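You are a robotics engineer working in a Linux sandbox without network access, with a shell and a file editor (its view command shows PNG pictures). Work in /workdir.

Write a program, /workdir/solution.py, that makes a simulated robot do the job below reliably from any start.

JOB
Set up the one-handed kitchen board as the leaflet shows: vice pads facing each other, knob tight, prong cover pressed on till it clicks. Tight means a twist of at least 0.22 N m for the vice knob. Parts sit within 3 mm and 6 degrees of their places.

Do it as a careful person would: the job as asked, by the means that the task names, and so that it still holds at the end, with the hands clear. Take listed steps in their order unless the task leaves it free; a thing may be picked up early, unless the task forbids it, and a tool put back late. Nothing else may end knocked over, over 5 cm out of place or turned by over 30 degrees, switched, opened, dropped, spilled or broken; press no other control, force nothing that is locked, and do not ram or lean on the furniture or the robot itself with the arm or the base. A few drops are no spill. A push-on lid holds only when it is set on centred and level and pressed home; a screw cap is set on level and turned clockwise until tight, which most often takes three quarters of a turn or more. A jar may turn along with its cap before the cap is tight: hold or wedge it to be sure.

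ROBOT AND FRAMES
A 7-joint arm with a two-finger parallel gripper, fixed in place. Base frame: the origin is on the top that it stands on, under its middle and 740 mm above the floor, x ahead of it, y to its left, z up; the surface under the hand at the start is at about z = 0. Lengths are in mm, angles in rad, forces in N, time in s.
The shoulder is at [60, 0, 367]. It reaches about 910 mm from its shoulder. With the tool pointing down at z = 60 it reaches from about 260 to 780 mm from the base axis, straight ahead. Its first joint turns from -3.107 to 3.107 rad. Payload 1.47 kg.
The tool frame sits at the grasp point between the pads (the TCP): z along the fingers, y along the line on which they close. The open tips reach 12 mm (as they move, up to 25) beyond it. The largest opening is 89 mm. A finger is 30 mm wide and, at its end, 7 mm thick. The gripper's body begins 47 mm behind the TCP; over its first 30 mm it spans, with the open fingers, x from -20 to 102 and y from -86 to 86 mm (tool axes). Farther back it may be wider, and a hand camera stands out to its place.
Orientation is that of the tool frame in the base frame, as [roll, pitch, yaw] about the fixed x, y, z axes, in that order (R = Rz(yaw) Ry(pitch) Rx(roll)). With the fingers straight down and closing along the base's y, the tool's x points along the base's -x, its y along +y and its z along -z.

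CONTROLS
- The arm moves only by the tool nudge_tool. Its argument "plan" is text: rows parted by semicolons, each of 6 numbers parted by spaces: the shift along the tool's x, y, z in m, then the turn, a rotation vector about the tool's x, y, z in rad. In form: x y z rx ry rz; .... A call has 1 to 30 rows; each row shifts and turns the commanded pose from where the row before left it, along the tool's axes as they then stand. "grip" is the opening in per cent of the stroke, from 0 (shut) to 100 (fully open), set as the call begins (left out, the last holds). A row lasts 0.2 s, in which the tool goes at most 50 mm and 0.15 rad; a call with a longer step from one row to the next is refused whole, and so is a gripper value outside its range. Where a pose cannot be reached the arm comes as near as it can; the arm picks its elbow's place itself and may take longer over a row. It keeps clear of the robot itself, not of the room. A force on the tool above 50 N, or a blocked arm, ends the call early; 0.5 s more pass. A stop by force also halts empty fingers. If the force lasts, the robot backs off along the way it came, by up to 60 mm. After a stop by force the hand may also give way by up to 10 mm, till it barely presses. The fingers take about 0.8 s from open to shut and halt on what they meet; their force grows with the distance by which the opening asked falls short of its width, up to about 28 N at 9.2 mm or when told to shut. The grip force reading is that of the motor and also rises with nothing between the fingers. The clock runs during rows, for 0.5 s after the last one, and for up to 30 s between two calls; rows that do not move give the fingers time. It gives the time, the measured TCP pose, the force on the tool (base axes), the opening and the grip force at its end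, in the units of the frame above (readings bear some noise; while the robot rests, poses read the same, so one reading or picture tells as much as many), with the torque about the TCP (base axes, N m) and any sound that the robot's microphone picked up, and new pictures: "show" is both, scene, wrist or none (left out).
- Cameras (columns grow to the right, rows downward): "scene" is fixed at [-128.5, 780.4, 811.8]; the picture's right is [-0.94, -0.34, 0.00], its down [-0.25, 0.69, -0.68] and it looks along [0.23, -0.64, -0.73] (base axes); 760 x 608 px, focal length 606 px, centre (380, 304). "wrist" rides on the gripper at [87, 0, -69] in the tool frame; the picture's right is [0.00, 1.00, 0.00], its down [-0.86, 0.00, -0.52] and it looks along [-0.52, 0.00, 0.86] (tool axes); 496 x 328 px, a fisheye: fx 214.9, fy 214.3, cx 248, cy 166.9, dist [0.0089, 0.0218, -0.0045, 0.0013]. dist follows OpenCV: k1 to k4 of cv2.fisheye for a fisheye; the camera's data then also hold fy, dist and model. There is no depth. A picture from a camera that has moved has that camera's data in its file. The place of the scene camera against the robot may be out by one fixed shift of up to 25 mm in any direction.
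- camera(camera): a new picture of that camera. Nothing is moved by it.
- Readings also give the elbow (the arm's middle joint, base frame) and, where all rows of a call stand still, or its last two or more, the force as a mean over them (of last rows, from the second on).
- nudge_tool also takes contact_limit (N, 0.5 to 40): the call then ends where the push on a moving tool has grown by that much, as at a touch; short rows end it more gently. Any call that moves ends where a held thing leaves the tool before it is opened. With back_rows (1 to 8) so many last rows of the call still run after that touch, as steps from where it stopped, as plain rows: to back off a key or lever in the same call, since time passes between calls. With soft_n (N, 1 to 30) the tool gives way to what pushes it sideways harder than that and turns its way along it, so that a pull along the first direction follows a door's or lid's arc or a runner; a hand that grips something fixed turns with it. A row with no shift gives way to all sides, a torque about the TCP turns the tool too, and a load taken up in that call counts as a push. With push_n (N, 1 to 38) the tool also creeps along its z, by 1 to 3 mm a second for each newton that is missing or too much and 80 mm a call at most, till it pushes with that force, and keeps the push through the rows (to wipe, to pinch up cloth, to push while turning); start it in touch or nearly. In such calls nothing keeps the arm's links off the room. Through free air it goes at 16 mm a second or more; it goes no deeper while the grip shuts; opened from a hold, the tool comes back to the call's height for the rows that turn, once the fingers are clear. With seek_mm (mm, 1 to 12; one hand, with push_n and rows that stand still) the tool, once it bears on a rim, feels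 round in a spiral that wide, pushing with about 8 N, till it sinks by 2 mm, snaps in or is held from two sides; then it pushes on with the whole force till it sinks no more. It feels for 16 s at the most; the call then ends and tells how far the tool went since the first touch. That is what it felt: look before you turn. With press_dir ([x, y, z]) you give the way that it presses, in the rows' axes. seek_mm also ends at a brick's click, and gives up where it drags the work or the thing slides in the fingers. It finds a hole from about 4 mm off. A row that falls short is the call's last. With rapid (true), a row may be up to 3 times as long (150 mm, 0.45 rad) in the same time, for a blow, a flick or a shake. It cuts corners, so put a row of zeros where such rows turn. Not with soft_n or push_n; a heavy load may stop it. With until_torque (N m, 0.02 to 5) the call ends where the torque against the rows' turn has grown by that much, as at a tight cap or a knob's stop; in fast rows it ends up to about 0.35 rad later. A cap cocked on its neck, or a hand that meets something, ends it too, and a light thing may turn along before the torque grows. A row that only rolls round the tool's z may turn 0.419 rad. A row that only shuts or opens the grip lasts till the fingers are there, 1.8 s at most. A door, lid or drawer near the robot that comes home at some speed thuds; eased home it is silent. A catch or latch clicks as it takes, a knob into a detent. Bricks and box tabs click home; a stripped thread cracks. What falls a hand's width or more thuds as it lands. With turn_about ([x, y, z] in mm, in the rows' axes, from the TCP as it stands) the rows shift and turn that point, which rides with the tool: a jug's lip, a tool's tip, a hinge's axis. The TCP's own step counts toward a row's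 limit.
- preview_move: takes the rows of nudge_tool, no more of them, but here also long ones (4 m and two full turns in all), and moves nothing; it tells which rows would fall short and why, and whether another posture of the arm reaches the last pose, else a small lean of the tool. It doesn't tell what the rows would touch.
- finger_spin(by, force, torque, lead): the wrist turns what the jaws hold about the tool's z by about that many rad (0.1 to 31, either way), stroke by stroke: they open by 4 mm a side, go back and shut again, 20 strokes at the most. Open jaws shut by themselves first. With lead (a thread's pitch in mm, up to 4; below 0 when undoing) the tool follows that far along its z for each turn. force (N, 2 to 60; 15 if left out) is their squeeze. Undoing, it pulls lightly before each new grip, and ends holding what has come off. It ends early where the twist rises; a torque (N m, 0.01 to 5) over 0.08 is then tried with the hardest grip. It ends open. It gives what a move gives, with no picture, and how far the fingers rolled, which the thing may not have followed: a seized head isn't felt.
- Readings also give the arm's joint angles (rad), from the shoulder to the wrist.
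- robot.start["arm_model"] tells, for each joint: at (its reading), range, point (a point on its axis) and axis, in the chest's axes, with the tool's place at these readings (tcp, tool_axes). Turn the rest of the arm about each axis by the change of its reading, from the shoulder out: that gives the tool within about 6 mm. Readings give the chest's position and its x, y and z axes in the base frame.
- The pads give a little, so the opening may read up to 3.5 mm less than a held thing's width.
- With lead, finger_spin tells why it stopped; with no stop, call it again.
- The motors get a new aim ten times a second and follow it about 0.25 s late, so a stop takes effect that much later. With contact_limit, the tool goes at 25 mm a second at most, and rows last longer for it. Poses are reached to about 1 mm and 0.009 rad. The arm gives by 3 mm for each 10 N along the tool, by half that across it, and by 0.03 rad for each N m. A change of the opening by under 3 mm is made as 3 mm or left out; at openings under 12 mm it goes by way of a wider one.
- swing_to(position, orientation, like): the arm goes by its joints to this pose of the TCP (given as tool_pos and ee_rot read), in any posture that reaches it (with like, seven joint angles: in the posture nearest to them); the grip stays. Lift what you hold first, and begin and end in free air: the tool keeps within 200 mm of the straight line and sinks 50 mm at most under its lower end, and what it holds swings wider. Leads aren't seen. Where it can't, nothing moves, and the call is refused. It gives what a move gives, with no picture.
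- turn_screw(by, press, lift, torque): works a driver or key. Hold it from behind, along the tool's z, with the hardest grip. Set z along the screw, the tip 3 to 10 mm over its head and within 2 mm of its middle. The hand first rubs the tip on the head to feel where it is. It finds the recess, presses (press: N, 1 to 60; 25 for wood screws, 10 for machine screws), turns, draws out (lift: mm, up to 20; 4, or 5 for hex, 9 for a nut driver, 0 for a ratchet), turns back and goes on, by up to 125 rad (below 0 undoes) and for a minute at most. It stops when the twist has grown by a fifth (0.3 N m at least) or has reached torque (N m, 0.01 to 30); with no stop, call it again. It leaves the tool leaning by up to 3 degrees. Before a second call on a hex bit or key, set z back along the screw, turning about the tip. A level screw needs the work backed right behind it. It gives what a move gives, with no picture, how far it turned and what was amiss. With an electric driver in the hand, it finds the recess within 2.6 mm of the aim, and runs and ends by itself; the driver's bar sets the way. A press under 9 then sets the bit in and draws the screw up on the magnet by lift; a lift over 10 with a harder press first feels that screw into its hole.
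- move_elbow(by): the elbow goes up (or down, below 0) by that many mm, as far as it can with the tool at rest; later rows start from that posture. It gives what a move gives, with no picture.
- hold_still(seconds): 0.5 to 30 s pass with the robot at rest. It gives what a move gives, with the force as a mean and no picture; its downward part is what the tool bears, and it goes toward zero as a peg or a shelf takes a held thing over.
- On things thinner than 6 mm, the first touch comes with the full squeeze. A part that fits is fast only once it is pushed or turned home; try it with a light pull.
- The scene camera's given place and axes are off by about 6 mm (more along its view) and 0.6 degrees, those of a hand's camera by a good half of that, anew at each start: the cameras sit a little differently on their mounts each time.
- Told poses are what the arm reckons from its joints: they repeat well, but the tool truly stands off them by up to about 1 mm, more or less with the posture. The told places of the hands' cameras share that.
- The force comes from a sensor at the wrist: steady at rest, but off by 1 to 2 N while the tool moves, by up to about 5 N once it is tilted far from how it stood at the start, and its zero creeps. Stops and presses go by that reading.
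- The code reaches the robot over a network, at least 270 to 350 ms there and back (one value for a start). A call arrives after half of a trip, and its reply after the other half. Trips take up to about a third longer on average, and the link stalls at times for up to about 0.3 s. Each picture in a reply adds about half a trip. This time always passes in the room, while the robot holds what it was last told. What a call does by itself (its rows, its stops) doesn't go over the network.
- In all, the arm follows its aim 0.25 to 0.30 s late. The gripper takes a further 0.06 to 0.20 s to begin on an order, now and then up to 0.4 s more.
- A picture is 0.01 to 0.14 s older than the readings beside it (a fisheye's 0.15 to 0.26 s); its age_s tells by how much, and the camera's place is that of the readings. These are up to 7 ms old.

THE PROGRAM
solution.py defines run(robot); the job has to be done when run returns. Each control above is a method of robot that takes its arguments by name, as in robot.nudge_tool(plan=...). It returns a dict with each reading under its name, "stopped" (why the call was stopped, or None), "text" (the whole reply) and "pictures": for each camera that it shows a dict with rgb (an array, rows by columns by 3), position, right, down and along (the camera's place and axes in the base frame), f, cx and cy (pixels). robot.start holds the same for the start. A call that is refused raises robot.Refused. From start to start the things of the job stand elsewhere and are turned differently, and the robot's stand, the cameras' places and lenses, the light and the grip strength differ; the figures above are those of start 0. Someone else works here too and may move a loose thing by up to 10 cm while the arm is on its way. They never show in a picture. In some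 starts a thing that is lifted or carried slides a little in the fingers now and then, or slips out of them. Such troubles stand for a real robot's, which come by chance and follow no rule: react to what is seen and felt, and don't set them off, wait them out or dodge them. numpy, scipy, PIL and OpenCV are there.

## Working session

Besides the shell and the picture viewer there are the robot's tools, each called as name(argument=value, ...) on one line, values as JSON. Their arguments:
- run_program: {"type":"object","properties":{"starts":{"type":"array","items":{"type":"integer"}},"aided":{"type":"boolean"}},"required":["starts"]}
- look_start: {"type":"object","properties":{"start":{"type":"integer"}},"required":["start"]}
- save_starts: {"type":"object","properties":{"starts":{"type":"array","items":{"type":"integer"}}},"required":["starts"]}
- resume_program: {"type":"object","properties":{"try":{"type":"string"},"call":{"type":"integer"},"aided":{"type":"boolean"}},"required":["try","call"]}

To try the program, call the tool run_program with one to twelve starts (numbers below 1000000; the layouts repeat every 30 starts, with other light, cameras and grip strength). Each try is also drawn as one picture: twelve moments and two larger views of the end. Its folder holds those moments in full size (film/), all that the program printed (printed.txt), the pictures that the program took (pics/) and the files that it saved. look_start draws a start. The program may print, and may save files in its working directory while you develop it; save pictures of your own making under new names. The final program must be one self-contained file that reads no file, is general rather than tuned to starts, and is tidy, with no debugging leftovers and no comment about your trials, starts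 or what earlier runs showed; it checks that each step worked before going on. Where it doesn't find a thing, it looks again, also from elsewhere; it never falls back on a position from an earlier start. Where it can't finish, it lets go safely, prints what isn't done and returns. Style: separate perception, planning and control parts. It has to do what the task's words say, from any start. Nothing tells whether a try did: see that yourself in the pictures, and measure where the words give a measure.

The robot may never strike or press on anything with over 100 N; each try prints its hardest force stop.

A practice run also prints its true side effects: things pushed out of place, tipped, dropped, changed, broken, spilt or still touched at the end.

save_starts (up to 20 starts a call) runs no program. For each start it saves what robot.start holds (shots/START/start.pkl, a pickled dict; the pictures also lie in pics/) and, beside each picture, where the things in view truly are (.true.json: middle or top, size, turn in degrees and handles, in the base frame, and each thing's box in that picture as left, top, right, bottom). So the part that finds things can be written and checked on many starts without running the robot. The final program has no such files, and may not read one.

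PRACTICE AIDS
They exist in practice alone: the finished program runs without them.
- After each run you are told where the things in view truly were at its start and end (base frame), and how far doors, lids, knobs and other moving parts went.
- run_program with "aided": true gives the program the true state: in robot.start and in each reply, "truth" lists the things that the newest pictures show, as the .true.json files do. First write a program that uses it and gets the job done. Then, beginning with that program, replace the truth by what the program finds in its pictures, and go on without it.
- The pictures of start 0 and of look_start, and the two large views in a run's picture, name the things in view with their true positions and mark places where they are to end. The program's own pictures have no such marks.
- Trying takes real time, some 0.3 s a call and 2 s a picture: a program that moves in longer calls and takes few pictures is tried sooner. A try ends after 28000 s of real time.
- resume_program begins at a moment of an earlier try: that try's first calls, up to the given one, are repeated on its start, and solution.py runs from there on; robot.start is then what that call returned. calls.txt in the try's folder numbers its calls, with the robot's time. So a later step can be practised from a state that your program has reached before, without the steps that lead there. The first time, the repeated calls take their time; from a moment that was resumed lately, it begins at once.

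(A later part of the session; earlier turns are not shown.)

```bash
cd /workdir && cat src/e_world.py
```

```text
# =============================================================================
# Perception: what lies where
# =============================================================================

# How far a pose may be off along and about x, y and z.
FLAT = np.array([20, 20, 0.3, 0.002, 0.002, 0.3])      # lying level on its support
LOOSE = np.array([20, 20, 4, 0.1, 0.1, 0.3])           # lying a little tilted
ASKEW = np.array([10, 10, 10, 0.3, 0.3, 0.3])          # lying in any way
SEATED = np.array([2, 2, 3, 0.03, 0.03, 0.03])         # in its seat on the board
HELD = np.array([0.1, 0.3, 0.1, 0.003, 0.002, 0.003])  # fast in the fingers; y is the closing axis
SLID = np.array([0.3, 0.3, 2, 0.003, 0.018, 0.003])    # slid along z between the pads
TRACKED = np.array([5, 5, 0.3, 0.001, 0.001, 0.02])    # the board since it was last seen


class Thing:
    """A part or a block. Once it is fitted, seat is its pose on the board."""

    def __init__(self, kind, pose, quality=0.0, agreement=0.0, pixels=0.0):
        self.kind, self.pose, self.seat = kind, pose, None
        self.quality, self.agreement, self.pixels = quality, agreement, pixels

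    @property
    def solids(self):
        return placed(self.kind.solids, self.pose)

    @property
    def middle(self):
        return self.kind.middle(self.pose)

    @property
    def belief(self):
        return self.quality + self.agreement if self.pixels > 40 else 0.0

    @property
    def lowest(self):
        return self.pose[2, 3] - self.kind.reach(-self.pose[2, :3])


def nearest_views(views, point, count, occluders=()):
    """The views that show a point best."""
    around = point + np.array([(0, 0, 0), (15, 0, 0), (-15, 0, 0), (0, 15, 0), (0, -15, 0)])
    merit = np.array([view.sees(around, occluders).mean() * view.scale(point) for view in views])
    return [views[k] for k in np.argsort(-merit)[:count] if merit[k] > 0]


def likeliest(things):
    """The thing that fits best and explains most."""
    most = max(1.0, *(abs(thing.agreement) * thing.pixels for thing in things))
    return max(things, key=lambda thing: thing.quality + thing.agreement * thing.pixels / most)


def gather(places, radius):
    """Means of the groups of places that lie close together, the largest group first."""
    places, groups = np.array(places).reshape(-1, 3), []
    while len(places):
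        near = np.linalg.norm(places[:, None] - places, axis=-1) < radius
        group = near[near.sum(1).argmax()]
        groups.append(places[group].mean(0))
        places = places[~group]
    return groups


class World:
    """The board, the leaflet and the loose things as they were last seen."""

    def __init__(self):
        self.calibration = Calibration()
        self.board = self.leaflet = self.last_lost = None
        self.things = []

    def of_kind(self, kind):
        return [thing for thing in self.things if thing.kind is kind]

    def loose(self, kind):
        return [thing for thing in self.of_kind(kind) if thing.seat is None]

    def missing(self):
        return [kind for kind, count in KIT.items() if len(self.of_kind(kind)) < count]

    def backdrop(self):
        leaflet = [] if self.leaflet is None else placed(LEAFLET_BODY, self.leaflet)
        return leaflet + [WALL.moved(self.board)]

    def solids(self, without=(), slab=True):
        """Everything that stands in the hand's way."""
        things = [s for thing in self.things if thing not in without for s in thing.solids]
        return things + placed(BOARD_BODY[not slab:], self.board) + self.backdrop()

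    def occluders(self, without=()):
        things = [s for thing in self.things if thing not in without for s in thing.solids if s.colour != 'air']
        return things + self.backdrop()

    def support(self, places):
        """The height of the table, board or block under places."""
        height = np.zeros(places.shape[:-1])
        blocks = [thing.solids[0] for thing in self.things if not thing.kind.grips]
        for solid in blocks + [BOARD_BODY[0].moved(self.board)]:
            over = solid.distance(places * (1, 1, 0) + solid.pose[2, 3] * UP) < 0
            height = np.where(over, solid.reach(UP), height)
        return height

    def in_work_area(self, places):
        return WORK_AREA.moved(self.board).distance(places) < 0

    def sits_in(self, thing, step):
        """Whether a part is in a step's seat, or part of the way into it."""
        miss = offset(thing.pose, self.board @ step.seat @ thing.kind.alike)
        return thing.kind is step.kind and (np.abs(miss) < (5, 5, step.entry - 1, 0.3, 0.3, 0.14)).all(-1).any()

    def shut_in(self, step):
        """Whether the part that goes on top of a step's part lies over it."""
        seat = self.board @ step.seat
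        return any(np.linalg.norm((thing.pose - seat)[:2, 3]) < 35 for thing in self.of_kind(step.under))

    def set_board(self, pose):
        self.board = pose
        for thing in self.things:
            if thing.seat is not None:
                thing.pose = pose @ thing.seat

    # ---- board and leaflet

    def find_board(self, views):
        """Search the views for a white rectangle of the board's size with the board's holes."""
        rng = np.random.default_rng(2)
        centre = np.array([250, 0, BOARD_TOP])
        matcher = Matcher(BOARD_OUTLINE, views, centre, [], span=2000)
        n = 2500
        radius, bearing = rng.uniform(130, 650, n), rng.uniform(-2.2, 1.7, n)
        poses = frame(np.stack([60 + radius * np.cos(bearing), radius * np.sin(bearing), np.full(n, BOARD_TOP)], 1),
                      about(UP, rng.uniform(0, PI, n)))
        scores, best = matcher.scores(poses), (0.0, None)
        for _ in range(4):
            top = poses[scores.argmax()]
            group = np.linalg.norm(poses[:, :3, 3] - top[:3, 3], axis=1) < 110
            pose = matcher.search(poses[None, group], np.array([25, 25, 0, 0, 0, 0.2]), rounds=7)[0][0]
            scores[group] = -np.inf
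            near = nearest_views(views, pose[:3, 3], 5)
            for turned in pose @ frame(axes=about(UP, [0, PI])) if near else ():
                fitted, quality = fit_edges(BOARD_MARKS, turned, FLAT, near, reaches=(8, 5, 3, 2))
                best = max(best, (quality, fitted), key=lambda entry: entry[0])
            if best[0] > 0.7:
                break
        if best[0] > 0.5:
            self.set_board(best[1])
        return best[0] > 0.5

    def balance_colours(self, views):
        """Set the camera's colour gains so that the board is white."""
        spots = carry(self.board, np.array([(x, y, 0.0) for x in (-120, -50, 0, 90) for y in (-30, 10, 95)]))
        colours = np.concatenate([sample(v.rgb, v.project(spots[v.sees(spots)])) for v in views])
        white = np.median(colours / colours.mean(1, keepdims=True), 0)
        self.calibration.gains = (self.calibration.gains / white).astype(np.float32)
        for view in views:
            view.develop()

    def track_board(self, views, held=()):
        """Fit the board anew to close views; False where it is not found near its last place."""
        occluders = [s for s in self.occluders() + list(held) if s.colour != 'air']
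        for reaches in ((4, 2, 1.5), (14, 10, 6, 3, 2, 1.5)):
            pose, quality = fit_edges(BOARD_MARKS, self.board, TRACKED, views, occluders, reaches)
            edges = [Edges(placed(BOARD_MARKS, pose), view, occluders, 2) for view in views]
            holes = np.concatenate([e.close[e.colours == 'hole'] for e in edges])
            log('board', round(quality, 2), len(holes), round(holes.sum() / max(len(holes), 1), 2), offset(pose, self.board))  #D
            if quality > 0.55 and holes.sum() >= 0.45 * len(holes):
                self.set_board(pose)
                return True
        return False

    def find_leaflet(self, views):
        """Search behind the board for the leaflet's lower edge and sides."""
        rng = np.random.default_rng(3)
        guess = self.board @ frame((0, 150, -BOARD_TOP)) if self.leaflet is None else self.leaflet
        views = nearest_views(views, guess[:3, 3], 6)
        matcher = Matcher(LEAFLET_OUTLINE, views, guess[:3, 3], [BOARD_SLAB.moved(self.board)], span=450)
        steps = rng.uniform(-1, 1, (400, 3)) * (130, 60, 0.2)
        poses = guess @ frame(steps * (1, 1, 0), about(UP, steps[:, 2]))
        pose = matcher.search(poses[None], np.array([15, 15, 0, 0, 0, 0.04]), rounds=6)[0][0]
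        found = matcher.agreement(pose)[0] > 0.3
        if found or self.leaflet is None:
            self.leaflet = pose if found else guess
        return found

    # ---- loose things

    def colour_spots(self, colour, views):
        """Places in the work area at which the views show blobs of a colour that no known thing explains."""
        known = [s.grown(4) for s in self.occluders() if s.colour == colour]
        largest = max(kind.radius for kind in KIT if kind.colour == colour)
        places = []
        for view in views:
            _, _, stats, centroids = cv2.connectedComponentsWithStats((view.tint(colour) > 0).astype(np.uint8))
            pixels, areas = centroids[1:], stats[1:, cv2.CC_STAT_AREA]
            spots = view.onto_level(pixels, 20.0)
            spots = view.onto_level(pixels, 20.0 + self.support(spots))
            areas = areas / view.scale(spots) ** 2
            fresh = view.sees(spots, self.backdrop(), 4) & (first_hit(known, view.eye, view.rays(pixels))[1] < 0)
            sized = (areas > largest ** 2 / 25) & (areas < 4 * largest ** 2)
            places += list(spots[fresh & sized & self.in_work_area(spots)])
        return gather(places, 0.6 * largest)

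    def dark_spots(self, views, count=3):
        """The places that look most like a dark round thing."""
        x, y = np.meshgrid(spread(WORK_AREA.half[0], 4), spread(WORK_AREA.half[1], 4))
        places = carry(self.board @ WORK_AREA.pose, np.stack([x.ravel(), y.ravel(), 0 * x.ravel()], 1))
        places[:, 2] = self.support(places) + 22
        known, pocket = self.occluders(), BOARD_MARKS[-1].moved(shifted(self.board, 22 * UP))
        places = places[clearance(known + STAND + [pocket], places, 20) > 12]
        ring = about(UP, np.arange(12) * PI / 6)[:, :, 0]
        total, weight = np.zeros(len(places)), np.full(len(places), 0.1)
        for view in views:
            seen = np.nonzero(view.inside(view.project(places), 8) & (view.scale(places) > 0.27))[0]
            seen = seen[view.sees(places[seen], known, 6)]
            grey = np.log(view.value + 0.03)
            shades = [sample(grey, view.project(places[seen, None] + r * ring)) for r in (12, 15, 18, 26)]
            contrast = np.sort(np.minimum(shades[3] - np.minimum.reduce(shades[:3]), 0.4), 1)[:, 1:6].mean(1)
            dark = sample(view.value, view.project(places[seen])) < 0.5 * np.percentile(view.value, 97)
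            total[seen] += np.where(dark, contrast, -0.2) * view.scale(places[seen]) ** 2
            weight[seen] += view.scale(places[seen]) ** 2
        merit, spots = total / weight, []
        while len(spots) < count and merit.max() > 0.02:
            spots.append(places[merit.argmax()])
            merit[np.linalg.norm(places - spots[-1], axis=1) < 35] = 0
        return spots

    def judge(self, kind, pose, tight, loose, views, without=()):
        """A thing fitted to the views from a pose, with the measures of how well it explains them."""
        occluders = self.occluders(without) + [BOARD_SLAB.moved(self.board)]
        pose, quality = fit_part(kind, pose, tight, loose, views, occluders)
        return Thing(kind, pose, quality, *Matcher(kind, views, kind.middle(pose), occluders).agreement(pose))

    def at_rest(self, kinds, place, views, occluders):
        """The likeliest things that lie on the table, the board or a block at a place."""
        cross = np.array([(0, 0, 0), (1, 0, 0), (-1, 0, 0), (0, 1, 0), (0, -1, 0)])
        ring = 2.2 * about(UP, spread(PI, PI / 4))[:, 0]
        guesses, things = [], []
        for kind in kinds:
            size = 0.3 * max(kind.radius, 30)
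            around = np.concatenate([cross, ring]) if kind.grips else cross
            for height in np.unique(self.support(place + 12 * cross).round()) if kind.grips else [0.0]:
                matcher = Matcher(kind, views, np.r_[place[:2], height + 18], occluders)
                for rank, up in enumerate(kind.rests):
                    turning = not (kind.round and abs(up[2]) > 0.99)
                    headings = (np.arange(24) * PI / 12).reshape(4, 6, 1) if turning else np.zeros((1, 1, 1))
                    poses = kind.resting(up, np.r_[place[:2], height] + size * around, headings)
                    scatter = np.array([0.7 * size, 0.7 * size, 0, 0, 0, 0.15 * turning])
                    found = matcher.search(poses.reshape(len(headings), -1, 4, 4), scatter, rounds=4, keep=2)
                    guesses += [(score * 0.98 ** rank, rank, matcher, pose, scatter) for pose, score in zip(*found)]
        for _, rank, matcher, pose, scatter in sorted(guesses, key=lambda guess: -guess[0])[:6]:
            kind, body = matcher.shape, matcher.shape.solids[0].pose
            pose = matcher.search(pose[None, None], scatter * 0.35, keep=2)[0][0]
            pose, quality = fit_part(kind, pose, FLAT, None if kind.round else LOOSE, views, occluders)
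            twin = nudged(pose @ body, np.r_[0, 0, 0, PI * UP]) @ inverse(body)
            pose = max([pose, twin], key=lambda candidate: matcher.agreement(candidate)[0])
            things.append(Thing(kind, pose, quality - 0.03 * rank, *matcher.agreement(pose)))
        return things

    def askew(self, kind, place, views, occluders):
        """The likeliest poses of a part that has come to lie on a rim or on another thing, as things."""
        matcher = Matcher(kind, views, place, occluders)
        rolls = about(UP, np.zeros(1) if kind.round else spread(PI, PI / 4))
        axes = np.array([swing_onto(UP, up) for up in sphere_directions(12)])[:, None] @ rolls
        poses, scores = matcher.search(frame(place - axes @ kind.centre, axes), ASKEW * 0.7, rounds=6, keep=3)
        rough = [fit_part(kind, pose, ASKEW, None, views, occluders) for pose in poses[np.argsort(-scores)[:8]]]
        return [self.judge(kind, pose, ASKEW, None, views) for pose, _ in sorted(rough, key=lambda fit: -fit[1])[:3]]

    def doubt(self, things, by, occluders):
        """The things with their quality lowered by some amount, and more so for those that float or sink in."""
        for thing in things:
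            points = carry(thing.pose, thing.kind.cloud)
            points = points[POCKET_HOLLOW.moved(self.board).distance(points) > 0]
            if not any(self.sits_in(thing, step) for step in STEPS):
                gap = clearance(occluders + [TABLE], points, 12).min()
                thing.quality -= np.clip(0.04 * (gap - 2.5), 0, 0.3) + np.clip(0.12 * (-gap - 2.5), 0, 0.8)
            thing.quality -= by
        log('  ', *['%s up%s q%.2f a%.2f p%d |' % (t.kind.name[:7], t.pose[2, :3].round(1), t.quality, t.agreement, t.pixels) for t in things], level=1)  #D
        return things

    def identify(self, kinds, place, views, hint=None):
        """The thing, of one of the kinds and lying in any way, that best explains the views at a place."""
        occluders = self.occluders() + [BOARD_SLAB.moved(self.board)]
        views = nearest_views(views, place, 4, occluders)
        if not views:
            return Thing(kinds[0], frame(place))
        things = [] if hint is None else [self.judge(hint.kind, hint.pose, FLAT, LOOSE, views)]
        for step in STEPS:
            seat = self.board @ step.seat
            if step.kind in kinds and np.linalg.norm((step.kind.middle(seat) - place)[:2]) < 20:
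                things.append(self.judge(step.kind, seat, SEATED, ASKEW, views))
        resting = self.at_rest(kinds, place, views, occluders)
        best = likeliest(self.doubt(things, 0.1, occluders) + self.doubt(resting, 0, occluders))
        if best.kind.grips and best.quality < 0.55 and best.agreement > 0.15 and views[0].scale(place) > 0.65:
            best = likeliest([best] + self.doubt(self.askew(best.kind, best.middle, views, occluders), 0.12, occluders))
        return best

    def admit(self, thing):
        """Take in a newly seen thing. Where the kit has no more of its kind, one of them has been moved here."""
        points, others = carry(thing.pose, thing.kind.points), self.occluders()
        inside = clearance(others, points, 2) < 0
        shared = clearance([s for s in others if s.colour == thing.kind.colour], points, 4) < 3
        if thing.belief < 0.85 or inside.mean() > 0.15 or shared.mean() > 0.25:
            return
        if thing.kind not in self.missing():
            if thing.belief < 1.45 or thing.pixels < 500 or not self.loose(thing.kind):
                return
            self.things.remove(min(self.loose(thing.kind), key=lambda t: np.linalg.norm(t.middle - thing.middle)))
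        self.things.append(thing)
        log('admit', thing.kind.name, thing.middle.round(1), thing.pose[2, :3].round(2), 'q%.2f a%.2f p%d' % (thing.quality, thing.agreement, thing.pixels))  #D

    def detect(self, views):
        """Add the things that the views show and that no known thing explains."""
        for colour in dict.fromkeys(kind.colour for kind in KIT):
            kinds = [kind for kind in self.missing() if kind.colour == colour]
            if colour == 'black':
                spots = self.dark_spots(views) if kinds else []
            else:
                spots = self.colour_spots(colour, views)[:6 if kinds else 1]
            kinds = kinds or [kind for kind in KIT if kind.colour == colour and self.loose(kind)]
            found = [self.identify(kinds, spot, views) for spot in spots if kinds]
            for thing in sorted(found, key=lambda thing: -thing.belief):
                self.admit(thing)

    def review(self, views, doubted=None):
        """Refit the loose things that close views show, forget those that are gone, and add new ones.

        A doubted thing is identified from scratch.
        """
        for thing in [thing for thing in self.things if thing.seat is None and thing is not doubted]:
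            points, occluders = carry(thing.pose, thing.kind.points[::5]), self.occluders([thing])
            seen = [v for v in views if v.scale(thing.middle) > 0.6 and v.sees(points, occluders).mean() > 0.7]
            if seen:
                fresh = self.judge(thing.kind, thing.pose, FLAT, None, seen, [thing])
                if fresh.belief < 0.6:
                    log('forget', thing.kind.name, thing.middle.round(), 'q%.2f a%.2f p%d' % (fresh.quality, fresh.agreement, fresh.pixels))  #D
                    self.things.remove(thing)
                elif fresh.belief > 1.3 and len(seen) > 1:
                    thing.pose = fresh.pose
        if doubted is not None:
            self.things.remove(doubted)
            self.admit(self.identify([doubted.kind], doubted.middle, views, doubted))
        self.detect(views)

    def fit_held(self, kind, in_hand, view, down):
        """A held part's pose in the hand, and how well the view agrees with it (below 0: not at all).

        The pose stays as it was unless the view clearly shows a slide. A slide runs between the pads, mostly
        downwards; down is the direction that this had in the hand when the part was last seen.
        """
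        start, closing, occluders = view.tool @ in_hand, view.tool[:3, 1], self.occluders()
        if kind is PEG:
            # The grip squashes its rubber sides, so only its ends tell where it is.
            occluders += [box((-60, 60), side * (view.opening / 2 - np.array([2, -2])), (-30, 90)).moved(view.tool)
                          for side in (-1, 1)]
        downs = np.array([view.tool[:3, :3] @ down, -UP])
        downs = unit(downs - np.outer(downs @ closing, closing))
        along = unit(downs.sum(0))
        axes = np.stack([np.cross(closing, along), closing, along], 1)
        sigma = SLID + (0.3 * np.linalg.norm(downs[0] - downs[1]), 0, 0, 0, 0, 0)
        pose, quality = start, fit_part(kind, start, HELD, None, [view], occluders, axes)[1]
        least = quality + 0.15
        log('      still q%.2f' % quality, level=1)  #D
        for slide in (0, 5, 10) if least < 1 else ():
            other, fit = fit_part(kind, shifted(start, slide * along), sigma, None, [view], occluders, axes)
            log('      slid q%.2f' % fit, offset(other, start) @ np.kron(np.eye(2), axes), level=1)  #D
            if fit > least:
                pose, quality, least = other, fit, fit + 0.05
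        if np.linalg.norm(carry(pose, kind.cloud) - carry(start, kind.cloud), axis=1).max() < 1.7:
            pose = start
        agreement = Matcher(kind, [view], kind.middle(pose), [], 80).agreement(pose)[0]
        return inverse(view.tool) @ pose, max(agreement, quality - 0.65)

    def misfit(self, thing, step, views):
        """The part as the views show it near a step's seat, and its shift and turn from there in the seat's axes."""
        seat = self.board @ step.seat
        start = min(seat @ thing.kind.alike, key=lambda pose: np.linalg.norm(offset(pose, thing.pose)[3:]))
        seen = self.judge(thing.kind, start, SEATED, LOOSE * (1, 1, 3, 1, 1, 1), views, [thing])
        miss = offset(seen.pose, start) @ np.kron(np.eye(2), seat[:3, :3])
        miss[:3] = (seen.middle - thing.kind.middle(start)) @ seat[:3, :3]
        return seen, miss * (1, 1, 1, 1, 1, not thing.kind.round)
```

```bash
cd /workdir && cat src/g_grasps.py
```

```text
# =============================================================================
# Planning: grasps, and the way of a part to its place
# =============================================================================

# How much wider than a part the fingers open: near other things, and on the free table.
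PLAY, WIDE_PLAY = 9.0, 36.0
DETOUR = 4.0
POCKET_PLAY = 6.5
PRESS_GAP = 4.0

# holds: tool poses in the part's frame, all with the same width between the pads.
Grip = namedtuple('Grip', 'width holds costs')
# One hold, with the part's pose and the arm's posture at each of its stations.
Plan = namedtuple('Plan', 'cost width hold poses postures')


def holds_around(kind, solid, axis):
    """All the ways in which the pads can close on a solid along one of its axes."""
    closing, width = np.eye(3)[axis], 2 * solid.half[axis]
    half = solid.half * (1 - closing) * ((0.1, 1, 1) if solid.round else 1)
    face = carry(solid.pose, np.stack(np.meshgrid(*(spread(h, 1.5) for h in half)), -1).reshape(-1, 3))
    centre = kind.centre + closing * (closing @ (solid.pose[:3, 3] - kind.centre))
    holds, costs = [], []
    for sign, angle in itertools.product((1,) if kind.round else (1, -1), np.arange(24) * PI / 12):
        y, z = sign * closing, about(closing, angle) @ np.roll(closing, 1)
        axes = np.stack([np.cross(y, z), y, z], 1)
        local = (face - centre) @ axes
        for aside, depth in itertools.product((0, -7, 7, -18, 18, -32, 32), (8, 10.5, 13, 16.5, 21, 26, 32)):
            strip = local[np.abs(local[:, 0] - aside) < PAD_HALF_WIDTH - 3]
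            if len(strip) < 8:
                continue
            front = strip[:, 2].min() + depth
            held = strip[strip[:, 2] < front]
            middle = held.mean(0)
            span = np.linalg.norm(held - middle, axis=1).mean()
            if span > 2:
                holds.append(frame(centre + axes @ (aside, 0, front - tip_depth(width)), axes))
                costs.append((5 + 0.12 * np.linalg.norm(middle)) / span + 4 / depth + 0.04 * abs(middle[0] - aside)
                             + 0.02 * max(front - strip[:, 2].max(), 0))
    holds, costs = np.array(holds), np.array(costs)
    hand = hand_solids(width + 4) + hand_solids(min(width + PLAY, FULL_OPENING))
    free = clearance(hand, carry(inverse(holds), kind.cloud), 3).min(-1) > 1
    # A part that points end-on at the camera cannot be watched in the hand.
    sights = unit(carry(holds, CAMERA_IN_TOOL[None]) - kind.centre)
    breadth = np.linalg.norm(np.cross(sights, kind.points - kind.centre), axis=-1).max(1) / kind.radius
    costs += 0.004 * width + 12 * np.maximum(0.6 - breadth, 0)
    return Grip(width, holds[free], costs[free])


@functools.cache
def grips(kind):
    return [holds_around(kind, kind.solids[index], axis) for index, axis in kind.grips]


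def presses(kind, up=UP, leans=(0.3,)):
    """Poses of the shut fingers just over the top of a part that lies with a direction up."""
    level, turns = swing_onto(UP, up), about(UP, np.arange(8) * PI / 4)
    points = kind.cloud @ level
    tilts = np.concatenate([[np.zeros(3)]] + [lean * turns[:, 0] for lean in leans])
    axes = (rot(tilts)[:, None] @ turns @ POINTING_DOWN).reshape(-1, 3, 3)
    lowest = np.clip(-10 * axes[:, 2], -1, 1) * (PAD_HALF_WIDTH, 7.5, 0) + tip_depth(0) * UP
    holds, costs = [], []
    for aside in (0,) if kind.round else (0, -22, 22):
        spot = (kind.centre + aside * EX) @ level
        spot[2] = points[np.linalg.norm((points - spot)[:, :2], axis=1) < 17, 2].max() + PRESS_GAP
        holds.append(frame(axes=level) @ frame(spot - (axes @ lowest[..., None])[..., 0], axes))
        costs.append(0.03 * abs(aside) + 2 * np.repeat(np.linalg.norm(tilts, axis=1), len(turns)))
    return Grip(0.0, np.concatenate(holds), np.concatenate(costs))


@functools.cache
def working_cloud(width, play=PLAY):
    """The hand opened round a width, and its finger tips closed on it; also the corners of both."""
    closed = hand_cloud(width)
    cloud = np.concatenate([hand_cloud(min(width + play, FULL_OPENING)), closed[closed[:, 2] > 0]])
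    return cloud, cloud[ConvexHull(cloud).vertices]


def squared(pose, hold):
    """A part's pose in the hand once the pads have centred it and turned it square."""
    pinch = frame(carry(pose @ hold, np.array([(0, 0, 12.0)]))[0])
    turn = frame(axes=swing_onto(pose[:3, :3] @ hold[:3, 1], EY))
    return shifted(pinch, -pinch[1, 3] * EY) @ turn @ inverse(pinch) @ pose


def shoved(board, shift):
    """Where the board goes when its pocket is pushed along its y: it turns about a point beyond its far end."""
    pivot = frame(300 * EX)
    return board @ pivot @ frame(axes=about(UP, shift / (POCKET[0] - pivot[0, 3]))) @ inverse(pivot)


def vetoed(tools, vetoes):
    """Which tool poses are like one that has already failed."""
    hits = np.zeros(tools.shape[:-2], bool)
    for veto in vetoes:
        hits |= (np.abs(offset(tools, veto)) < (4, 4, 2, 0.1, 0.1, 0.1)).all(-1)
    return hits


class Station:
    """Poses, each at a cost, in which a part may be taken up or let go.

    The hand, opened by play, keeps a margin from the floor and the obstacles. It leans by no more than lean, and
    shuns the vetoed poses.
    """

    def __init__(self, kind, poses, costs, obstacles, floor, vetoes, lean=1.1, margin=1.4, play=PLAY):
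        self.kind, self.obstacles, self.floor, self.vetoes = kind, obstacles, floor, vetoes
        self.lean, self.margin, self.play = lean, margin, play
        self.poses = (poses[:, None] @ kind.alike).reshape(-1, 4, 4)
        self.costs = np.repeat(np.broadcast_to(costs, len(poses)), len(kind.alike)).astype(float)

    def estimate(self, width, holds):
        """A lower bound on the cost of each hold (rows) at each pose (columns)."""
        tools = self.poses @ holds[:, None]
        lean = np.arccos(np.clip(-tools[..., 2, 2], -1, 1))
        room = (tools[..., 2, :3] @ working_cloud(width, self.play)[1].T).min(-1) + tools[..., 2, 3] - self.floor
        cost = self.costs + 0.9 * lean ** 2 + np.maximum(3 - room, 0) ** 2 / 3
        return np.where((lean < self.lean) & (room > self.margin), cost, np.inf)

    def rate(self, width, holds):
        """The full cost of each hold at each pose, and the postures."""
        cost = self.estimate(width, holds)
        tools, postures = self.poses @ holds[:, None], np.zeros(cost.shape + (7,))
        cost[vetoed(tools, self.vetoes)] = np.inf
        parts = np.broadcast_to(self.poses, tools.shape)
        hand = hand_solids(min(width + self.play, FULL_OPENING))
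        for lift in (0, 20, 45):
            left = np.isfinite(cost)
            raised = shifted(tools[left], lift * UP)
            points = carry(raised, working_cloud(width, self.play)[0])
            gap = np.minimum(clearance(self.obstacles, points, 9), clearance(STAND, points, 12) - 3).min(-1)
            cost[left] += np.where(gap > self.margin - 0.2, (9 - gap) ** 2 / (50 if lift else 25), np.inf)
            left = np.isfinite(cost)
            if lift == 0 and left.any():
                postures[left], strain = best_postures(tools[left], self.obstacles)
                cost[left] += strain
        for lift in range(0, 65, 8):
            left = np.isfinite(cost)
            part = carry(inverse(shifted(tools[left], lift * UP)) @ parts[left], self.kind.cloud)
            cost[left] += np.where(clearance(hand, part, 2).min(-1) > self.margin - 0.6, 0, np.inf)
        left = np.isfinite(cost)
        if left.any():
            cost[left] += best_postures(shifted(tools[left], HOVER * UP), self.obstacles, postures[left], 0.3)[1] / 2
        return cost, postures


def rate_holds(grip, rows, stations):
    """The best of some holds of a grip for all the stations, or None."""
    total, picks, every = grip.costs[rows].copy(), [], np.arange(len(rows))
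    for station in stations:
        cost, postures = np.full((len(rows), len(station.poses)), np.inf), np.zeros((len(rows), len(station.poses), 7))
        left = np.isfinite(total)
        if left.any():
            cost[left], postures[left] = station.rate(grip.width, grip.holds[rows[left]])
        best = cost.argmin(1)
        total += cost[every, best]
        picks.append((station.poses[best], postures[every, best]))
    k = total.argmin()
    if np.isfinite(total[k]):
        return Plan(total[k], grip.width, grip.holds[rows[k]], [p[k] for p, _ in picks], [q[k] for _, q in picks])
    return None


def lower_bounds(grip, stations):
    return grip.costs + sum(station.estimate(grip.width, grip.holds).min(1) for station in stations)


def choose_hold(choice, stations, limit=25.0):
    """The cheapest hold, among a choice of grips, that serves at all the stations; None if there is none."""
    best = None
    batch = max(2, 120 // max(len(station.poses) for station in stations))
    for grip in choice:
        bounds = lower_bounds(grip, stations)
        order = np.argsort(bounds)
        for first in range(0, len(order), batch):
            rows = order[first:first + batch]
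            if bounds[rows[0]] + 0.4 >= limit:
                break
            plan = rate_holds(grip, rows, stations)
            if plan is not None and plan.cost < limit:
                best, limit = plan, plan.cost
    return best


class Planner:
    """Chooses holds and stations in the world as it is known."""

    def __init__(self, world):
        self.world, self.vetoes = world, []

    def elbow_room(self, thing):
        return clearance(self.world.solids([thing]) + STAND, thing.middle * (1, 1, 0) + 45 * UP, 100)

    def roofed(self, thing):
        """Whether a part would strike the robot's stand or the leaflet on its way up."""
        points = carry(shifted(thing.pose, np.outer((20, 45, 70, 95), UP)), thing.kind.cloud)
        return clearance(STAND + self.world.backdrop(), points, 1).min() < 0

    def where_it_lies(self, thing, lean=1.1):
        floor = self.world.support(thing.middle) if thing.lowest > 8 else 0.0
        return Station(thing.kind, thing.pose[None], 0, self.world.solids([thing]), floor, self.vetoes, lean)

    def seat_on(self, board, step, obstacles, margin=1.4):
        """A step's seat. Guards slide home by themselves, so they may be let go a little above it."""
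        lifts = np.array([0, 4, 8] if step.kind in GUARDS else [0])
        poses = shifted(board @ step.seat, np.outer(lifts, UP))
        costs = (lifts > 0) * 0.5 + 0.08 * lifts
        return Station(step.kind, poses, costs, obstacles, BOARD_TOP, self.vetoes, step.lean, margin)

    def free_spots(self, thing, count=2):
        """Places on the table with much room round them and within easy reach."""
        x, y = np.meshgrid(spread(480, 25), spread(230, 25))
        places = carry(self.world.board, np.stack([x.ravel(), y.ravel(), np.full(x.size, -BOARD_TOP)], 1)) * (1, 1, 0)
        room = clearance(self.world.solids([thing]) + STAND, places + 18 * UP, 150)
        merit = room - 0.25 * np.abs(np.linalg.norm(places[:, :2] - SHOULDER[:2], axis=1) - 450)
        merit[room < thing.kind.radius + 8] = -np.inf
        spots = []
        while len(spots) < count and np.isfinite(merit.max()):
            spots.append(places[merit.argmax()])
            merit[np.linalg.norm(places - spots[-1], axis=1) < 120] = -np.inf
        return np.array(spots).reshape(-1, 3)

    def on_table(self, thing, poses, costs=0, **limits):
        return Station(thing.kind, poses, costs, self.world.solids([thing]), 0.0, self.vetoes, play=WIDE_PLAY, **limits)

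    def stopovers(self, thing):
        """For each way that a part can lie, a station on the free table."""
        kind, spots, stations = thing.kind, self.free_spots(thing), []
        for up in kind.rests if len(spots) else ():
            headings = np.zeros(1) if kind.round and abs(up[2]) > 0.99 else spread(PI, PI / 4)
            poses = kind.resting(up, spots[:, None], headings).reshape(-1, 4, 4)
            wobble = 0.02 * (kind.centre @ up + kind.reach(-up))
            stations.append(self.on_table(thing, poses, wobble))
        return stations

    def transfer(self, thing, step):
        """The next move of a part: to its seat, or else to a stopover from which the seat is easier to reach."""
        if self.roofed(thing):
            return None, False
        choice, here = grips(thing.kind), self.where_it_lies(thing)
        seat = self.seat_on(self.world.board, step, self.world.solids([thing], slab=False))
        best = choose_hold(choice, [here, seat])
        least = np.inf if best is None else best.cost
        if least < 2 * DETOUR:
            return best, True

        @functools.cache
        def bound(a, b):
            return min(lower_bounds(grip, [a, b]).min() for grip in choice) + DETOUR

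        @functools.cache
        def leg(a, b):
            return choose_hold(choice, [a, b])

        # For each stopover: the best move from it, and the cost of the whole way on to the seat.
        stops = self.stopovers(thing)
        onward = {stop: leg(stop, seat) for stop in stops}
        to_go = {stop: np.inf if plan is None else plan.cost for stop, plan in onward.items()}
        for a, b in 2 * list(itertools.permutations(stops, 2)):
            if bound(a, b) + to_go[b] < to_go[a] and leg(a, b) and leg(a, b).cost + DETOUR + to_go[b] < to_go[a]:
                onward[a], to_go[a] = leg(a, b), leg(a, b).cost + DETOUR + to_go[b]
        direct = True
        for stop in sorted(stops, key=lambda stop: bound(here, stop) + to_go[stop]):
            if bound(here, stop) + to_go[stop] >= least:
                break
            twins = len(thing.kind.alike)
            next_pick = stop.rate(onward[stop].width, onward[stop].hold[None])[0].reshape(-1, twins).min(1)
            stop.costs += np.repeat(np.minimum(next_pick - next_pick.min(), 2 * DETOUR), twins)
            first = leg(here, stop)
            if first is not None and first.cost + DETOUR + to_go[stop] < least:
                best, least, direct = first, first.cost + DETOUR + to_go[stop], False
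        return best, direct

    def fitting(self, step, grip):
        """How to bring a part to its seat as it is held."""
        seat = self.seat_on(self.world.board, step, self.world.solids(slab=False), margin=0.0)
        seat.lean += 0.06
        return choose_hold([grip], [seat], 40)

    def putting_away(self, thing, grip, pose=None):
        """Where and how to lay down a part as it is held; in a given pose if that can be done."""
        if pose is not None:
            stop = self.on_table(thing, pose[None], lean=1.16, margin=0.5)
            return choose_hold([grip], [stop], 40) or self.putting_away(thing, grip)
        plans = [choose_hold([grip], [stop]) for stop in self.stopovers(thing)]
        ranked = [(plan.cost + 0.7 * rank, rank) for rank, plan in enumerate(plans) if plan is not None]
        return plans[min(ranked)[1]] if ranked else None

    def ways_out(self, thing):
        """Level shifts along which a part can slide to where it has more room, the best first."""
        world, points = self.world, carry(thing.pose, thing.kind.cloud)
        walls = [solid for solid in world.solids([thing]) + STAND if solid.reach(UP) > thing.lowest + 3]
        lengths = np.arange(0, 130, 10)
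        shifts = about(UP, spread(PI, PI / 18))[:, None, 0] * lengths[:, None]
        gaps = clearance(walls, points + shifts[..., None, :], 35).min(-1)
        places = thing.middle + shifts
        free = (gaps > min(gaps[0, 0], 2) - 1.5) & (world.support(places) == world.support(thing.middle))
        free = np.logical_and.accumulate(free & world.in_work_area(places), 1)
        room = gaps + 0.5 * clearance(STAND + world.backdrop(), places * (1, 1, 0) + 85 * UP, 80) - 0.08 * lengths
        gains = np.where(free, room - room[0, 0], -np.inf)
        order = np.argsort(-gains.max(1))
        return [shifts[k, gains[k].argmax()] for k in order if gains[k].max() > 0]

    def dragging(self, thing):
        """How to draw a part out from where it cannot be gripped, or None.

        Gives the pose of the shut fingers just over the part, their shift, and the posture at the end of it.
        """
        choice = presses(thing.kind, thing.pose[2, :3], (0.35, 0.7, 1.0, 1.3))
        tools, solids, hand = thing.pose @ choice.holds, self.world.solids([thing]), hand_cloud(0)

        def gaps(poses, obstacles):
            return clearance(obstacles, carry(poses, hand), 8).min(-1)

        def hindrance(poses):
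            gap = gaps(shifted(poses, -PRESS_GAP * UP), solids + STAND + [TABLE])
            return np.where(gap > 1, (8 - gap) ** 2 / 25, np.inf)

        costs = choice.costs + hindrance(tools) + np.where(gaps(tools, thing.solids) > 1.5, 0, np.inf)
        tools, costs = tools[np.isfinite(costs)], costs[np.isfinite(costs)]
        starts, strain = best_postures(tools, solids)
        rows = [k for k in np.argsort(costs + strain)[:40] if np.isfinite(strain[k])]
        for shift in self.ways_out(thing) if rows else ():
            way = np.r_[np.outer(np.linspace(0, 1, 8), shift), shift + np.outer((20, 45, 70, 95), UP)]
            poses = shifted(tools[rows, None], way)
            ends, total = best_postures(poses[:, 7], solids, starts[rows])
            total += costs[rows] + hindrance(poses).max(1) + np.where(gaps(poses, thing.solids).min(1) > 1, 0, np.inf)
            total[vetoed(poses, self.vetoes).any(1)] = np.inf
            if np.isfinite(total.min()):
                return poses[total.argmin(), 0], shift, ends[total.argmin()]
        return None

    def seat_cost(self, board, index):
        """How awkward a step's seat would be with the board at a pose and the earlier parts in place."""
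        earlier = [solid for step in STEPS[:index] for solid in placed(step.kind.solids, board @ step.seat)]
        obstacles = earlier + placed(BOARD_BODY[1:], board) + self.world.backdrop()
        plan = choose_hold(grips(STEPS[index].kind), [self.seat_on(board, STEPS[index], obstacles)], 12)
        return 100 if plan is None else plan.cost

    def shove(self, first):
        """How far the pocket has to go away from the robot's stand for the hand to reach the seats from a step on."""
        board, best = self.world.board, (np.inf, 0)
        cramped = [index for index in range(first, len(STEPS))
                   if clearance(STAND, (board @ STEPS[index].seat)[:3, 3] + 55 * UP) < 60]
        for shift in (0, 14, 22, 28, 34, 40, 46) if cramped else ():
            moved = shoved(board, shift)
            rim = carry(moved, np.array([(x, BOARD_WIDTH / 2, -18) for x in (-170, -85, 0)]))
            price = (shift > 0) + 0.07 * shift + 0.2 * max(0.0, -clearance(self.world.backdrop(), rim).min())
            if price + 1.5 < best[0]:
                best = min(best, (price + max(self.seat_cost(moved, index) for index in cramped), shift))
                log('shove', shift, round(price, 1), best)  #D
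        return best[1]
```

```bash
cd /workdir && cat src/h_arm.py src/i_worker.py
```

```text
# =============================================================================
# Control: the arm
# =============================================================================

class Setback(Exception):
    """A move did not go as planned; the step looks again and starts anew."""


class OutOfReach(Setback):
    """The arm cannot go down to a pose that the planner took for reachable."""


class Arm:
    """The robot's controls in terms of poses in the base frame."""

    STILL = np.zeros(6)
    STIFFNESS = 3.5
    SWING_STEP = np.array([0.9, 0.6, 0.7, 0.6, 0.8, 0.7, 1.6])

    def __init__(self, robot):
        self.robot = robot
        self.take(robot.start)

    def take(self, reply):
        self.reply = reply
        self.pose = frame(reply['tool_pos'], Rotation.from_euler('xyz', reply['ee_rot']).as_matrix())
        self.joints = np.array(reply['joint angles'], float)
        self.force = np.array(reply.get('mean force', reply['ft_force']), float)
        self.moment = np.array(reply['moment'], float)
        self.opening = float(np.clip(reply['grip_width'], 0, FULL_OPENING))

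    def said(self, *words):
        return any(word in self.reply['text'] for word in words)

    @property
    def cut_short(self):
        return bool(self.reply.get('stopped')) or self.said('stopped in', 'out of reach')

    def rows_to(self, target, step, turn=0.12):
        """Rows for a straight move from the present pose."""
        change = offset(target, self.pose)
        n = int(max(1, np.ceil(np.linalg.norm(change[:3]) / step), np.ceil(np.linalg.norm(change[3:]) / turn)))
        axes = nudged(self.pose, np.outer(np.arange(n) / n, change))[:, :3, :3]
        return list(np.hstack([change[:3] @ axes / 1000, change[3:] @ axes]) / n)

    @staticmethod
    def text(rows):
        return ';'.join(' '.join('%.6f' % value for value in row) for row in rows)

    def run(self, rows, **options):
        """Run rows; False where they were cut short."""
        for first in range(0, len(rows), 30):
            self.take(self.robot.nudge_tool(plan=self.text(rows[first:first + 30]), **options))
            if self.cut_short:
                log('   cut:', (self.reply.get('stopped') or str([l for l in self.reply['text'].split('\n') if 'stop' in l or 'reach' in l]))[:70], self.pose[:3, 3], self.force)  #D
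                return False
        return True

    def line(self, target, step=20.0, **options):
        return self.run(self.rows_to(target, step), **options)

    def settle(self, target, tolerance=0.25):
        """Take out what the arm falls short of a pose by."""
        for _ in range(4):
            miss = offset(target, self.pose)
            if np.linalg.norm(miss[:2]) < tolerance and abs(miss[2]) < 2 * tolerance and np.abs(miss[3:]).max() < 0.005:
                return
            if not self.line(target, 5):
                return

    def roll(self, angle, step=0.4, lead=0.0, **options):
        """Turn about the tool's z, advancing by lead for each turn."""
        n = int(np.ceil(abs(angle) / step))
        return self.run([np.array([0, 0, lead / (2000 * PI), 0, 0, 1]) * angle / n for _ in range(n)], **options)

    def preview(self, target):
        change = offset(target, self.pose) @ np.kron(np.eye(2), self.pose[:3, :3])
        return self.robot.preview_move(plan=self.text([change * (1e-3, 1e-3, 1e-3, 1, 1, 1)]))['text']

    def reaches(self, target):
        """Whether a straight move gets to a pose."""
        return 'fall short' not in self.preview(target)

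    def could_reach(self, target):
        """Whether any posture holds the tool at a pose."""
        text = self.preview(target)
        return 'fall short' not in text or 'another posture' in text

    def ease(self, unloaded):
        """Rise until the hand no longer presses down."""
        for _ in range(3):
            load = self.force[2] - unloaded[2]
            if load > 2.5:
                self.line(shifted(self.pose, (load - 1) / self.STIFFNESS * UP))

    def grip(self, opening):
        self.run([self.STILL], grip=float(np.clip(100 * opening / 89, 0, 100)))

    def swing(self, q, splits=2):
        """Go to a posture by the joints; False where the tool did not get there."""
        pose = tool_pose(q)
        try:
            self.take(self.robot.swing_to(position=pose[:3, 3].tolist(), like=q.tolist(),
                                          orientation=Rotation.from_matrix(pose[:3, :3]).as_euler('xyz').tolist()))
        except self.robot.Refused:
            log('refused', self.joints, q, __import__('sys').exc_info()[1])  #D
            if splits:
                return self.swing((self.joints + q) / 2, splits - 1) and self.swing(q, splits - 1)
            if self.reaches(pose):
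                self.line(pose, 5, contact_limit=15)
        return np.linalg.norm(self.pose[:3, 3] - pose[:3, 3]) < 8

    def picture(self):
        self.run([self.STILL], show='wrist')
        return self.reply['pictures']['wrist']


# =============================================================================
# Control: looking, travelling and handling
# =============================================================================

DRAG_FORCE = 7.0


class Worker:
    """Looks at things, takes them up and lets them go, and keeps the known world up to date."""

    def __init__(self, robot):
        self.arm, self.world = Arm(robot), World()
        self.planner = Planner(self.world)
        self.held, self.width, self.in_hand = None, 0.0, np.eye(4)
        self.down, self.unsure = UP, False

    # ---- travelling

    @property
    def cloud(self):
        hand = hand_cloud(round(self.arm.opening))
        return hand if self.held is None else np.concatenate([hand, carry(self.in_hand, self.held.kind.cloud)])

    @property
    def obstacles(self):
        return [UNKNOWN_ROOM] if self.world.board is None else self.world.solids()

    def rise(self):
        hover = hover_pose(self.arm.pose, self.cloud, self.obstacles)
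        if hover[2, 3] > self.arm.pose[2, 3] + 4 and carry(self.arm.pose, self.cloud)[:, 2].min() < HOVER + 40:
            self.arm.line(hover, 8)
            self.feel_load()

    def travel(self, q):
        self.rise()
        for margin in (22, 12):
            path = plan_path(self.arm.joints, q, self.cloud, self.obstacles + [LAYER], margin)
            if path is not None:
                break
        else:
            path = route_over(self.arm.joints, q, self.cloud, self.obstacles + [LAYER])
        if path is None:
            raise Setback('there is no clear path')
        for corner in path:
            for posture in between(self.arm.joints, corner, Arm.SWING_STEP):
                arrived = self.arm.swing(posture)
                self.feel_load()
                if not arrived:
                    raise Setback('the arm did not get where it was sent')

    def fly_over(self, tool, posture):
        """Travel to above a tool pose, in a posture from which the arm can go straight down to it."""
        hover = hover_pose(tool, self.cloud, self.obstacles)
        q, cost = best_postures(hover[None], self.obstacles, posture)
        if np.isfinite(cost[0]):
            self.travel(q[0])
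            if self.arm.reaches(tool):
                return
            log('   preview:', self.arm.preview(tool), self.arm.joints, posture)  #D
        self.planner.vetoes.append(tool)
        raise OutOfReach('the arm cannot go down there')

    def descend(self, tool):
        """Go down to a pose through what should be free air."""
        self.arm.settle(shifted(tool, (self.arm.pose[2, 3] - tool[2, 3]) * UP), 1.5)
        arrived = self.arm.line(tool, 3.0, contact_limit=8)
        self.feel_load()
        if not arrived and self.arm.pose[2, 3] > tool[2, 3] + 2:
            raise Setback('something is in the way')
        self.arm.settle(tool)

    # ---- looking

    def view(self):
        picture = self.arm.picture()
        view = View(picture, self.arm.pose, self.arm.opening, self.world.calibration)
        if self.held is not None:
            view.load = placed(self.held.kind.solids, view.tool @ self.in_hand)
        return view

    def views_from(self, postures):
        views = []
        for q in postures:
            try:
                self.travel(q)
            except Setback:
                log('   view skipped')  #D
                continue
            views.append(self.view())
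        return views

    def look_at(self, place, count, distance=190, without=(), views=()):
        """The given views and some more of a place, from other sides."""
        taken = [unit(place - view.eye) for view in views]
        postures = viewpoints(place, distance, count, self.arm.joints, self.cloud, self.obstacles,
                              self.world.occluders(without), taken)
        return list(views) + self.views_from(postures)

    def follow_board(self, views):
        """Make sure of the board's place; where it is no longer there, search for it from higher up."""
        if views and self.world.track_board(views, views[-1].load):
            return
        views = self.look_at(self.world.board[:3, 3], 3, 330)
        if not views or not (self.world.track_board(views) or self.world.find_board(views)):
            raise Setback('the board is not in sight')
        self.world.find_leaflet(views)
        raise Setback('the board has moved')

    # ---- taking up and letting go

    def feel_load(self):
        """Notice when the fingers have shut on nothing."""
        if self.held is not None and (self.arm.opening < self.width - 5.5 or self.arm.said('left the tool')):
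            log('LOST', self.held.kind.name, self.arm.opening, self.arm.pose[:3, 3])  #D
            self.held = None
            self.world.last_lost = self.arm.pose[:3, 3] * (1, 1, 0)
            raise Setback('the part slipped out')

    def see_load(self, view):
        """Refit the held part's pose in the hand; True where it has slid."""
        self.feel_load()
        before = self.in_hand
        self.in_hand, agreement = self.world.fit_held(self.held.kind, before, view, self.down)
        self.down, slid = -view.tool[2, :3], not np.allclose(self.in_hand, before, atol=1e-3)
        log('   in hand a%.2f' % agreement, offset(self.in_hand, before) if slid else '')  #D
        if agreement < 0:
            raise Setback('the part sits badly in the fingers')
        self.unsure |= slid
        return slid

    def take_hold(self, thing, plan, views):
        """Make sure from above that a part still lies where it was seen, and close the fingers on it."""
        kind, thing.pose = thing.kind, plan.poses[0]
        self.fly_over(thing.pose @ plan.hold, plan.postures[0])
        view = self.view()
        fresh = self.world.judge(kind, thing.pose, FLAT * (0.05, 0.05, 1, 1, 1, 0.05), None, [view], [thing])
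        log('   pre-grasp q%.2f a%.2f' % (fresh.quality, fresh.agreement), offset(fresh.pose, thing.pose))  #D
        if fresh.belief < 0.6 * thing.belief or np.linalg.norm(fresh.middle - thing.middle) > 2.5:
            raise Setback('the part is no longer where it was')
        thing.pose = self.world.judge(kind, thing.pose, FLAT, None, views + [view], [thing]).pose
        self.descend(thing.pose @ plan.hold)
        before = self.arm.pose
        self.arm.grip(0)
        log('   gripped', self.arm.opening, self.arm.reply['gripper_force'], offset(self.arm.pose, thing.pose @ plan.hold), self.arm.force)  #D
        if not plan.width - 5 < self.arm.opening < plan.width + 2:
            raise Setback('the fingers did not close on the part')
        self.world.things.remove(thing)
        self.held, self.width, self.in_hand = thing, plan.width, squared(inverse(before) @ thing.pose, plan.hold)
        self.down, self.unsure = -before[2, :3], False

    def drag_out(self, thing):
        """Press on a part that the fingers cannot get round, and draw it into the open."""
        arm, found = self.arm, self.planner.dragging(thing)
        if found is None:
            raise Setback('no way was found to take the %s' % thing.kind.name)
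        tool, shift, posture = found
        log('drag', tool[:3, 3], tool[:3, 2], shift)  #D
        arm.grip(0)
        self.fly_over(shifted(tool, shift), posture)
        self.descend(shifted(tool, shift))
        unloaded = arm.force
        if arm.line(tool, 4, contact_limit=6):
            arm.line(shifted(tool, -(PRESS_GAP + 6) * UP), 0.9, contact_limit=4)
            log('   pressed', offset(arm.pose, tool), arm.force)  #D
            press = arm.rows_to(shifted(arm.pose, -DRAG_FORCE / Arm.STIFFNESS * UP), 1.2)
            arm.run(press + arm.rows_to(shifted(arm.pose, shift), 4.5), contact_limit=DRAG_FORCE + 10)
            log('   dragged', offset(arm.pose, tool), arm.force)  #D
        if arm.force[2] - unloaded[2] > DRAG_FORCE / 3:
            thing.pose = shifted(thing.pose, (arm.pose - tool)[:3, 3] * (1, 1, 0))
        else:
            self.planner.vetoes.append(tool)
        arm.line(shifted(arm.pose, (tool[2, 3] - arm.pose[2, 3]) * UP))
        arm.line(shifted(tool, shift), 4, contact_limit=12)
        self.rise()

    def let_go(self, play=PLAY):
        thing, self.held = self.held, None
        thing.pose = self.arm.pose @ self.in_hand
        self.world.things.append(thing)
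        self.arm.grip(self.width + play)
        self.rise()
        return thing

    def touch_down(self, tool, force, beyond=0.0):
        """Sink slowly towards a pose until the hand presses with a force.

        Gives how far above the pose it ends, and whether something clicked.
        """
        unloaded = self.arm.force
        self.arm.line(shifted(tool, -(beyond + force / Arm.STIFFNESS) * UP), 0.9, contact_limit=force)
        above, clicked = self.arm.pose[2, 3] - tool[2, 3], self.arm.said('snap', 'click')
        log('   touch', offset(self.arm.pose, tool), self.arm.force - unloaded, self.arm.said('snap', 'click'))  #D
        self.arm.ease(unloaded)
        return above, clicked

    @property
    def grip(self):
        return Grip(self.width, inverse(self.in_hand)[None], np.zeros(1))

    def lay_down(self, pose=None):
        """Set the held part on the free table; in a given pose if that can be done."""
        for _ in range(7):
            plan = self.planner.putting_away(self.held, self.grip, pose)
            if plan is None:
                break
            pose = plan.poses[0]
            tool = pose @ plan.hold
            try:
                self.fly_over(tool, plan.postures[0])
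            except OutOfReach:
                continue
            if self.see_load(self.view()):
                continue
            self.descend(shifted(tool, 8 * UP))
            if self.see_load(self.view()):
                continue
            self.touch_down(tool, 3.5, beyond=3)
            self.let_go(WIDE_PLAY)
            return
        raise Setback('the part cannot be laid down as it is held')

    def free_hand(self):
        """After a setback: get clear, and set down whatever the hand holds."""
        for plan_it in (True, True, False):
            try:
                if self.held is None and self.arm.pose[2, 3] < HOVER and self.arm.opening < self.width + 3:
                    self.arm.grip(self.arm.opening + PLAY)
                self.rise()
                if self.held is not None and plan_it:
                    self.lay_down()
                elif self.held is not None:
                    self.drop_gently()
                return
            except Setback:
                log('   free_hand:', __import__('sys').exc_info()[1])  #D
                continue

    def drop_gently(self):
        """Lower a part whose pose in the hand is unsure onto a free spot until it touches, and open."""
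        spots = self.planner.free_spots(self.held)
        tools = frame(spots[:, None] + (0, 0, 40), about(UP, spread(PI, PI / 4)) @ POINTING_DOWN).reshape(-1, 4, 4)
        q, cost = best_postures(tools, self.obstacles)
        cost -= 0.1 * clearance(self.obstacles + STAND, carry(tools, hand_cloud(FULL_OPENING))).min(-1, initial=60)
        if len(tools):
            self.fly_over(tools[cost.argmin()], q[cost.argmin()])
        lowest = shifted(self.arm.pose, (tip_depth(self.width) + 3 - self.arm.pose[2, 3]) * UP)
        self.arm.line(lowest, 1.5, contact_limit=4)
        self.let_go(WIDE_PLAY)
```

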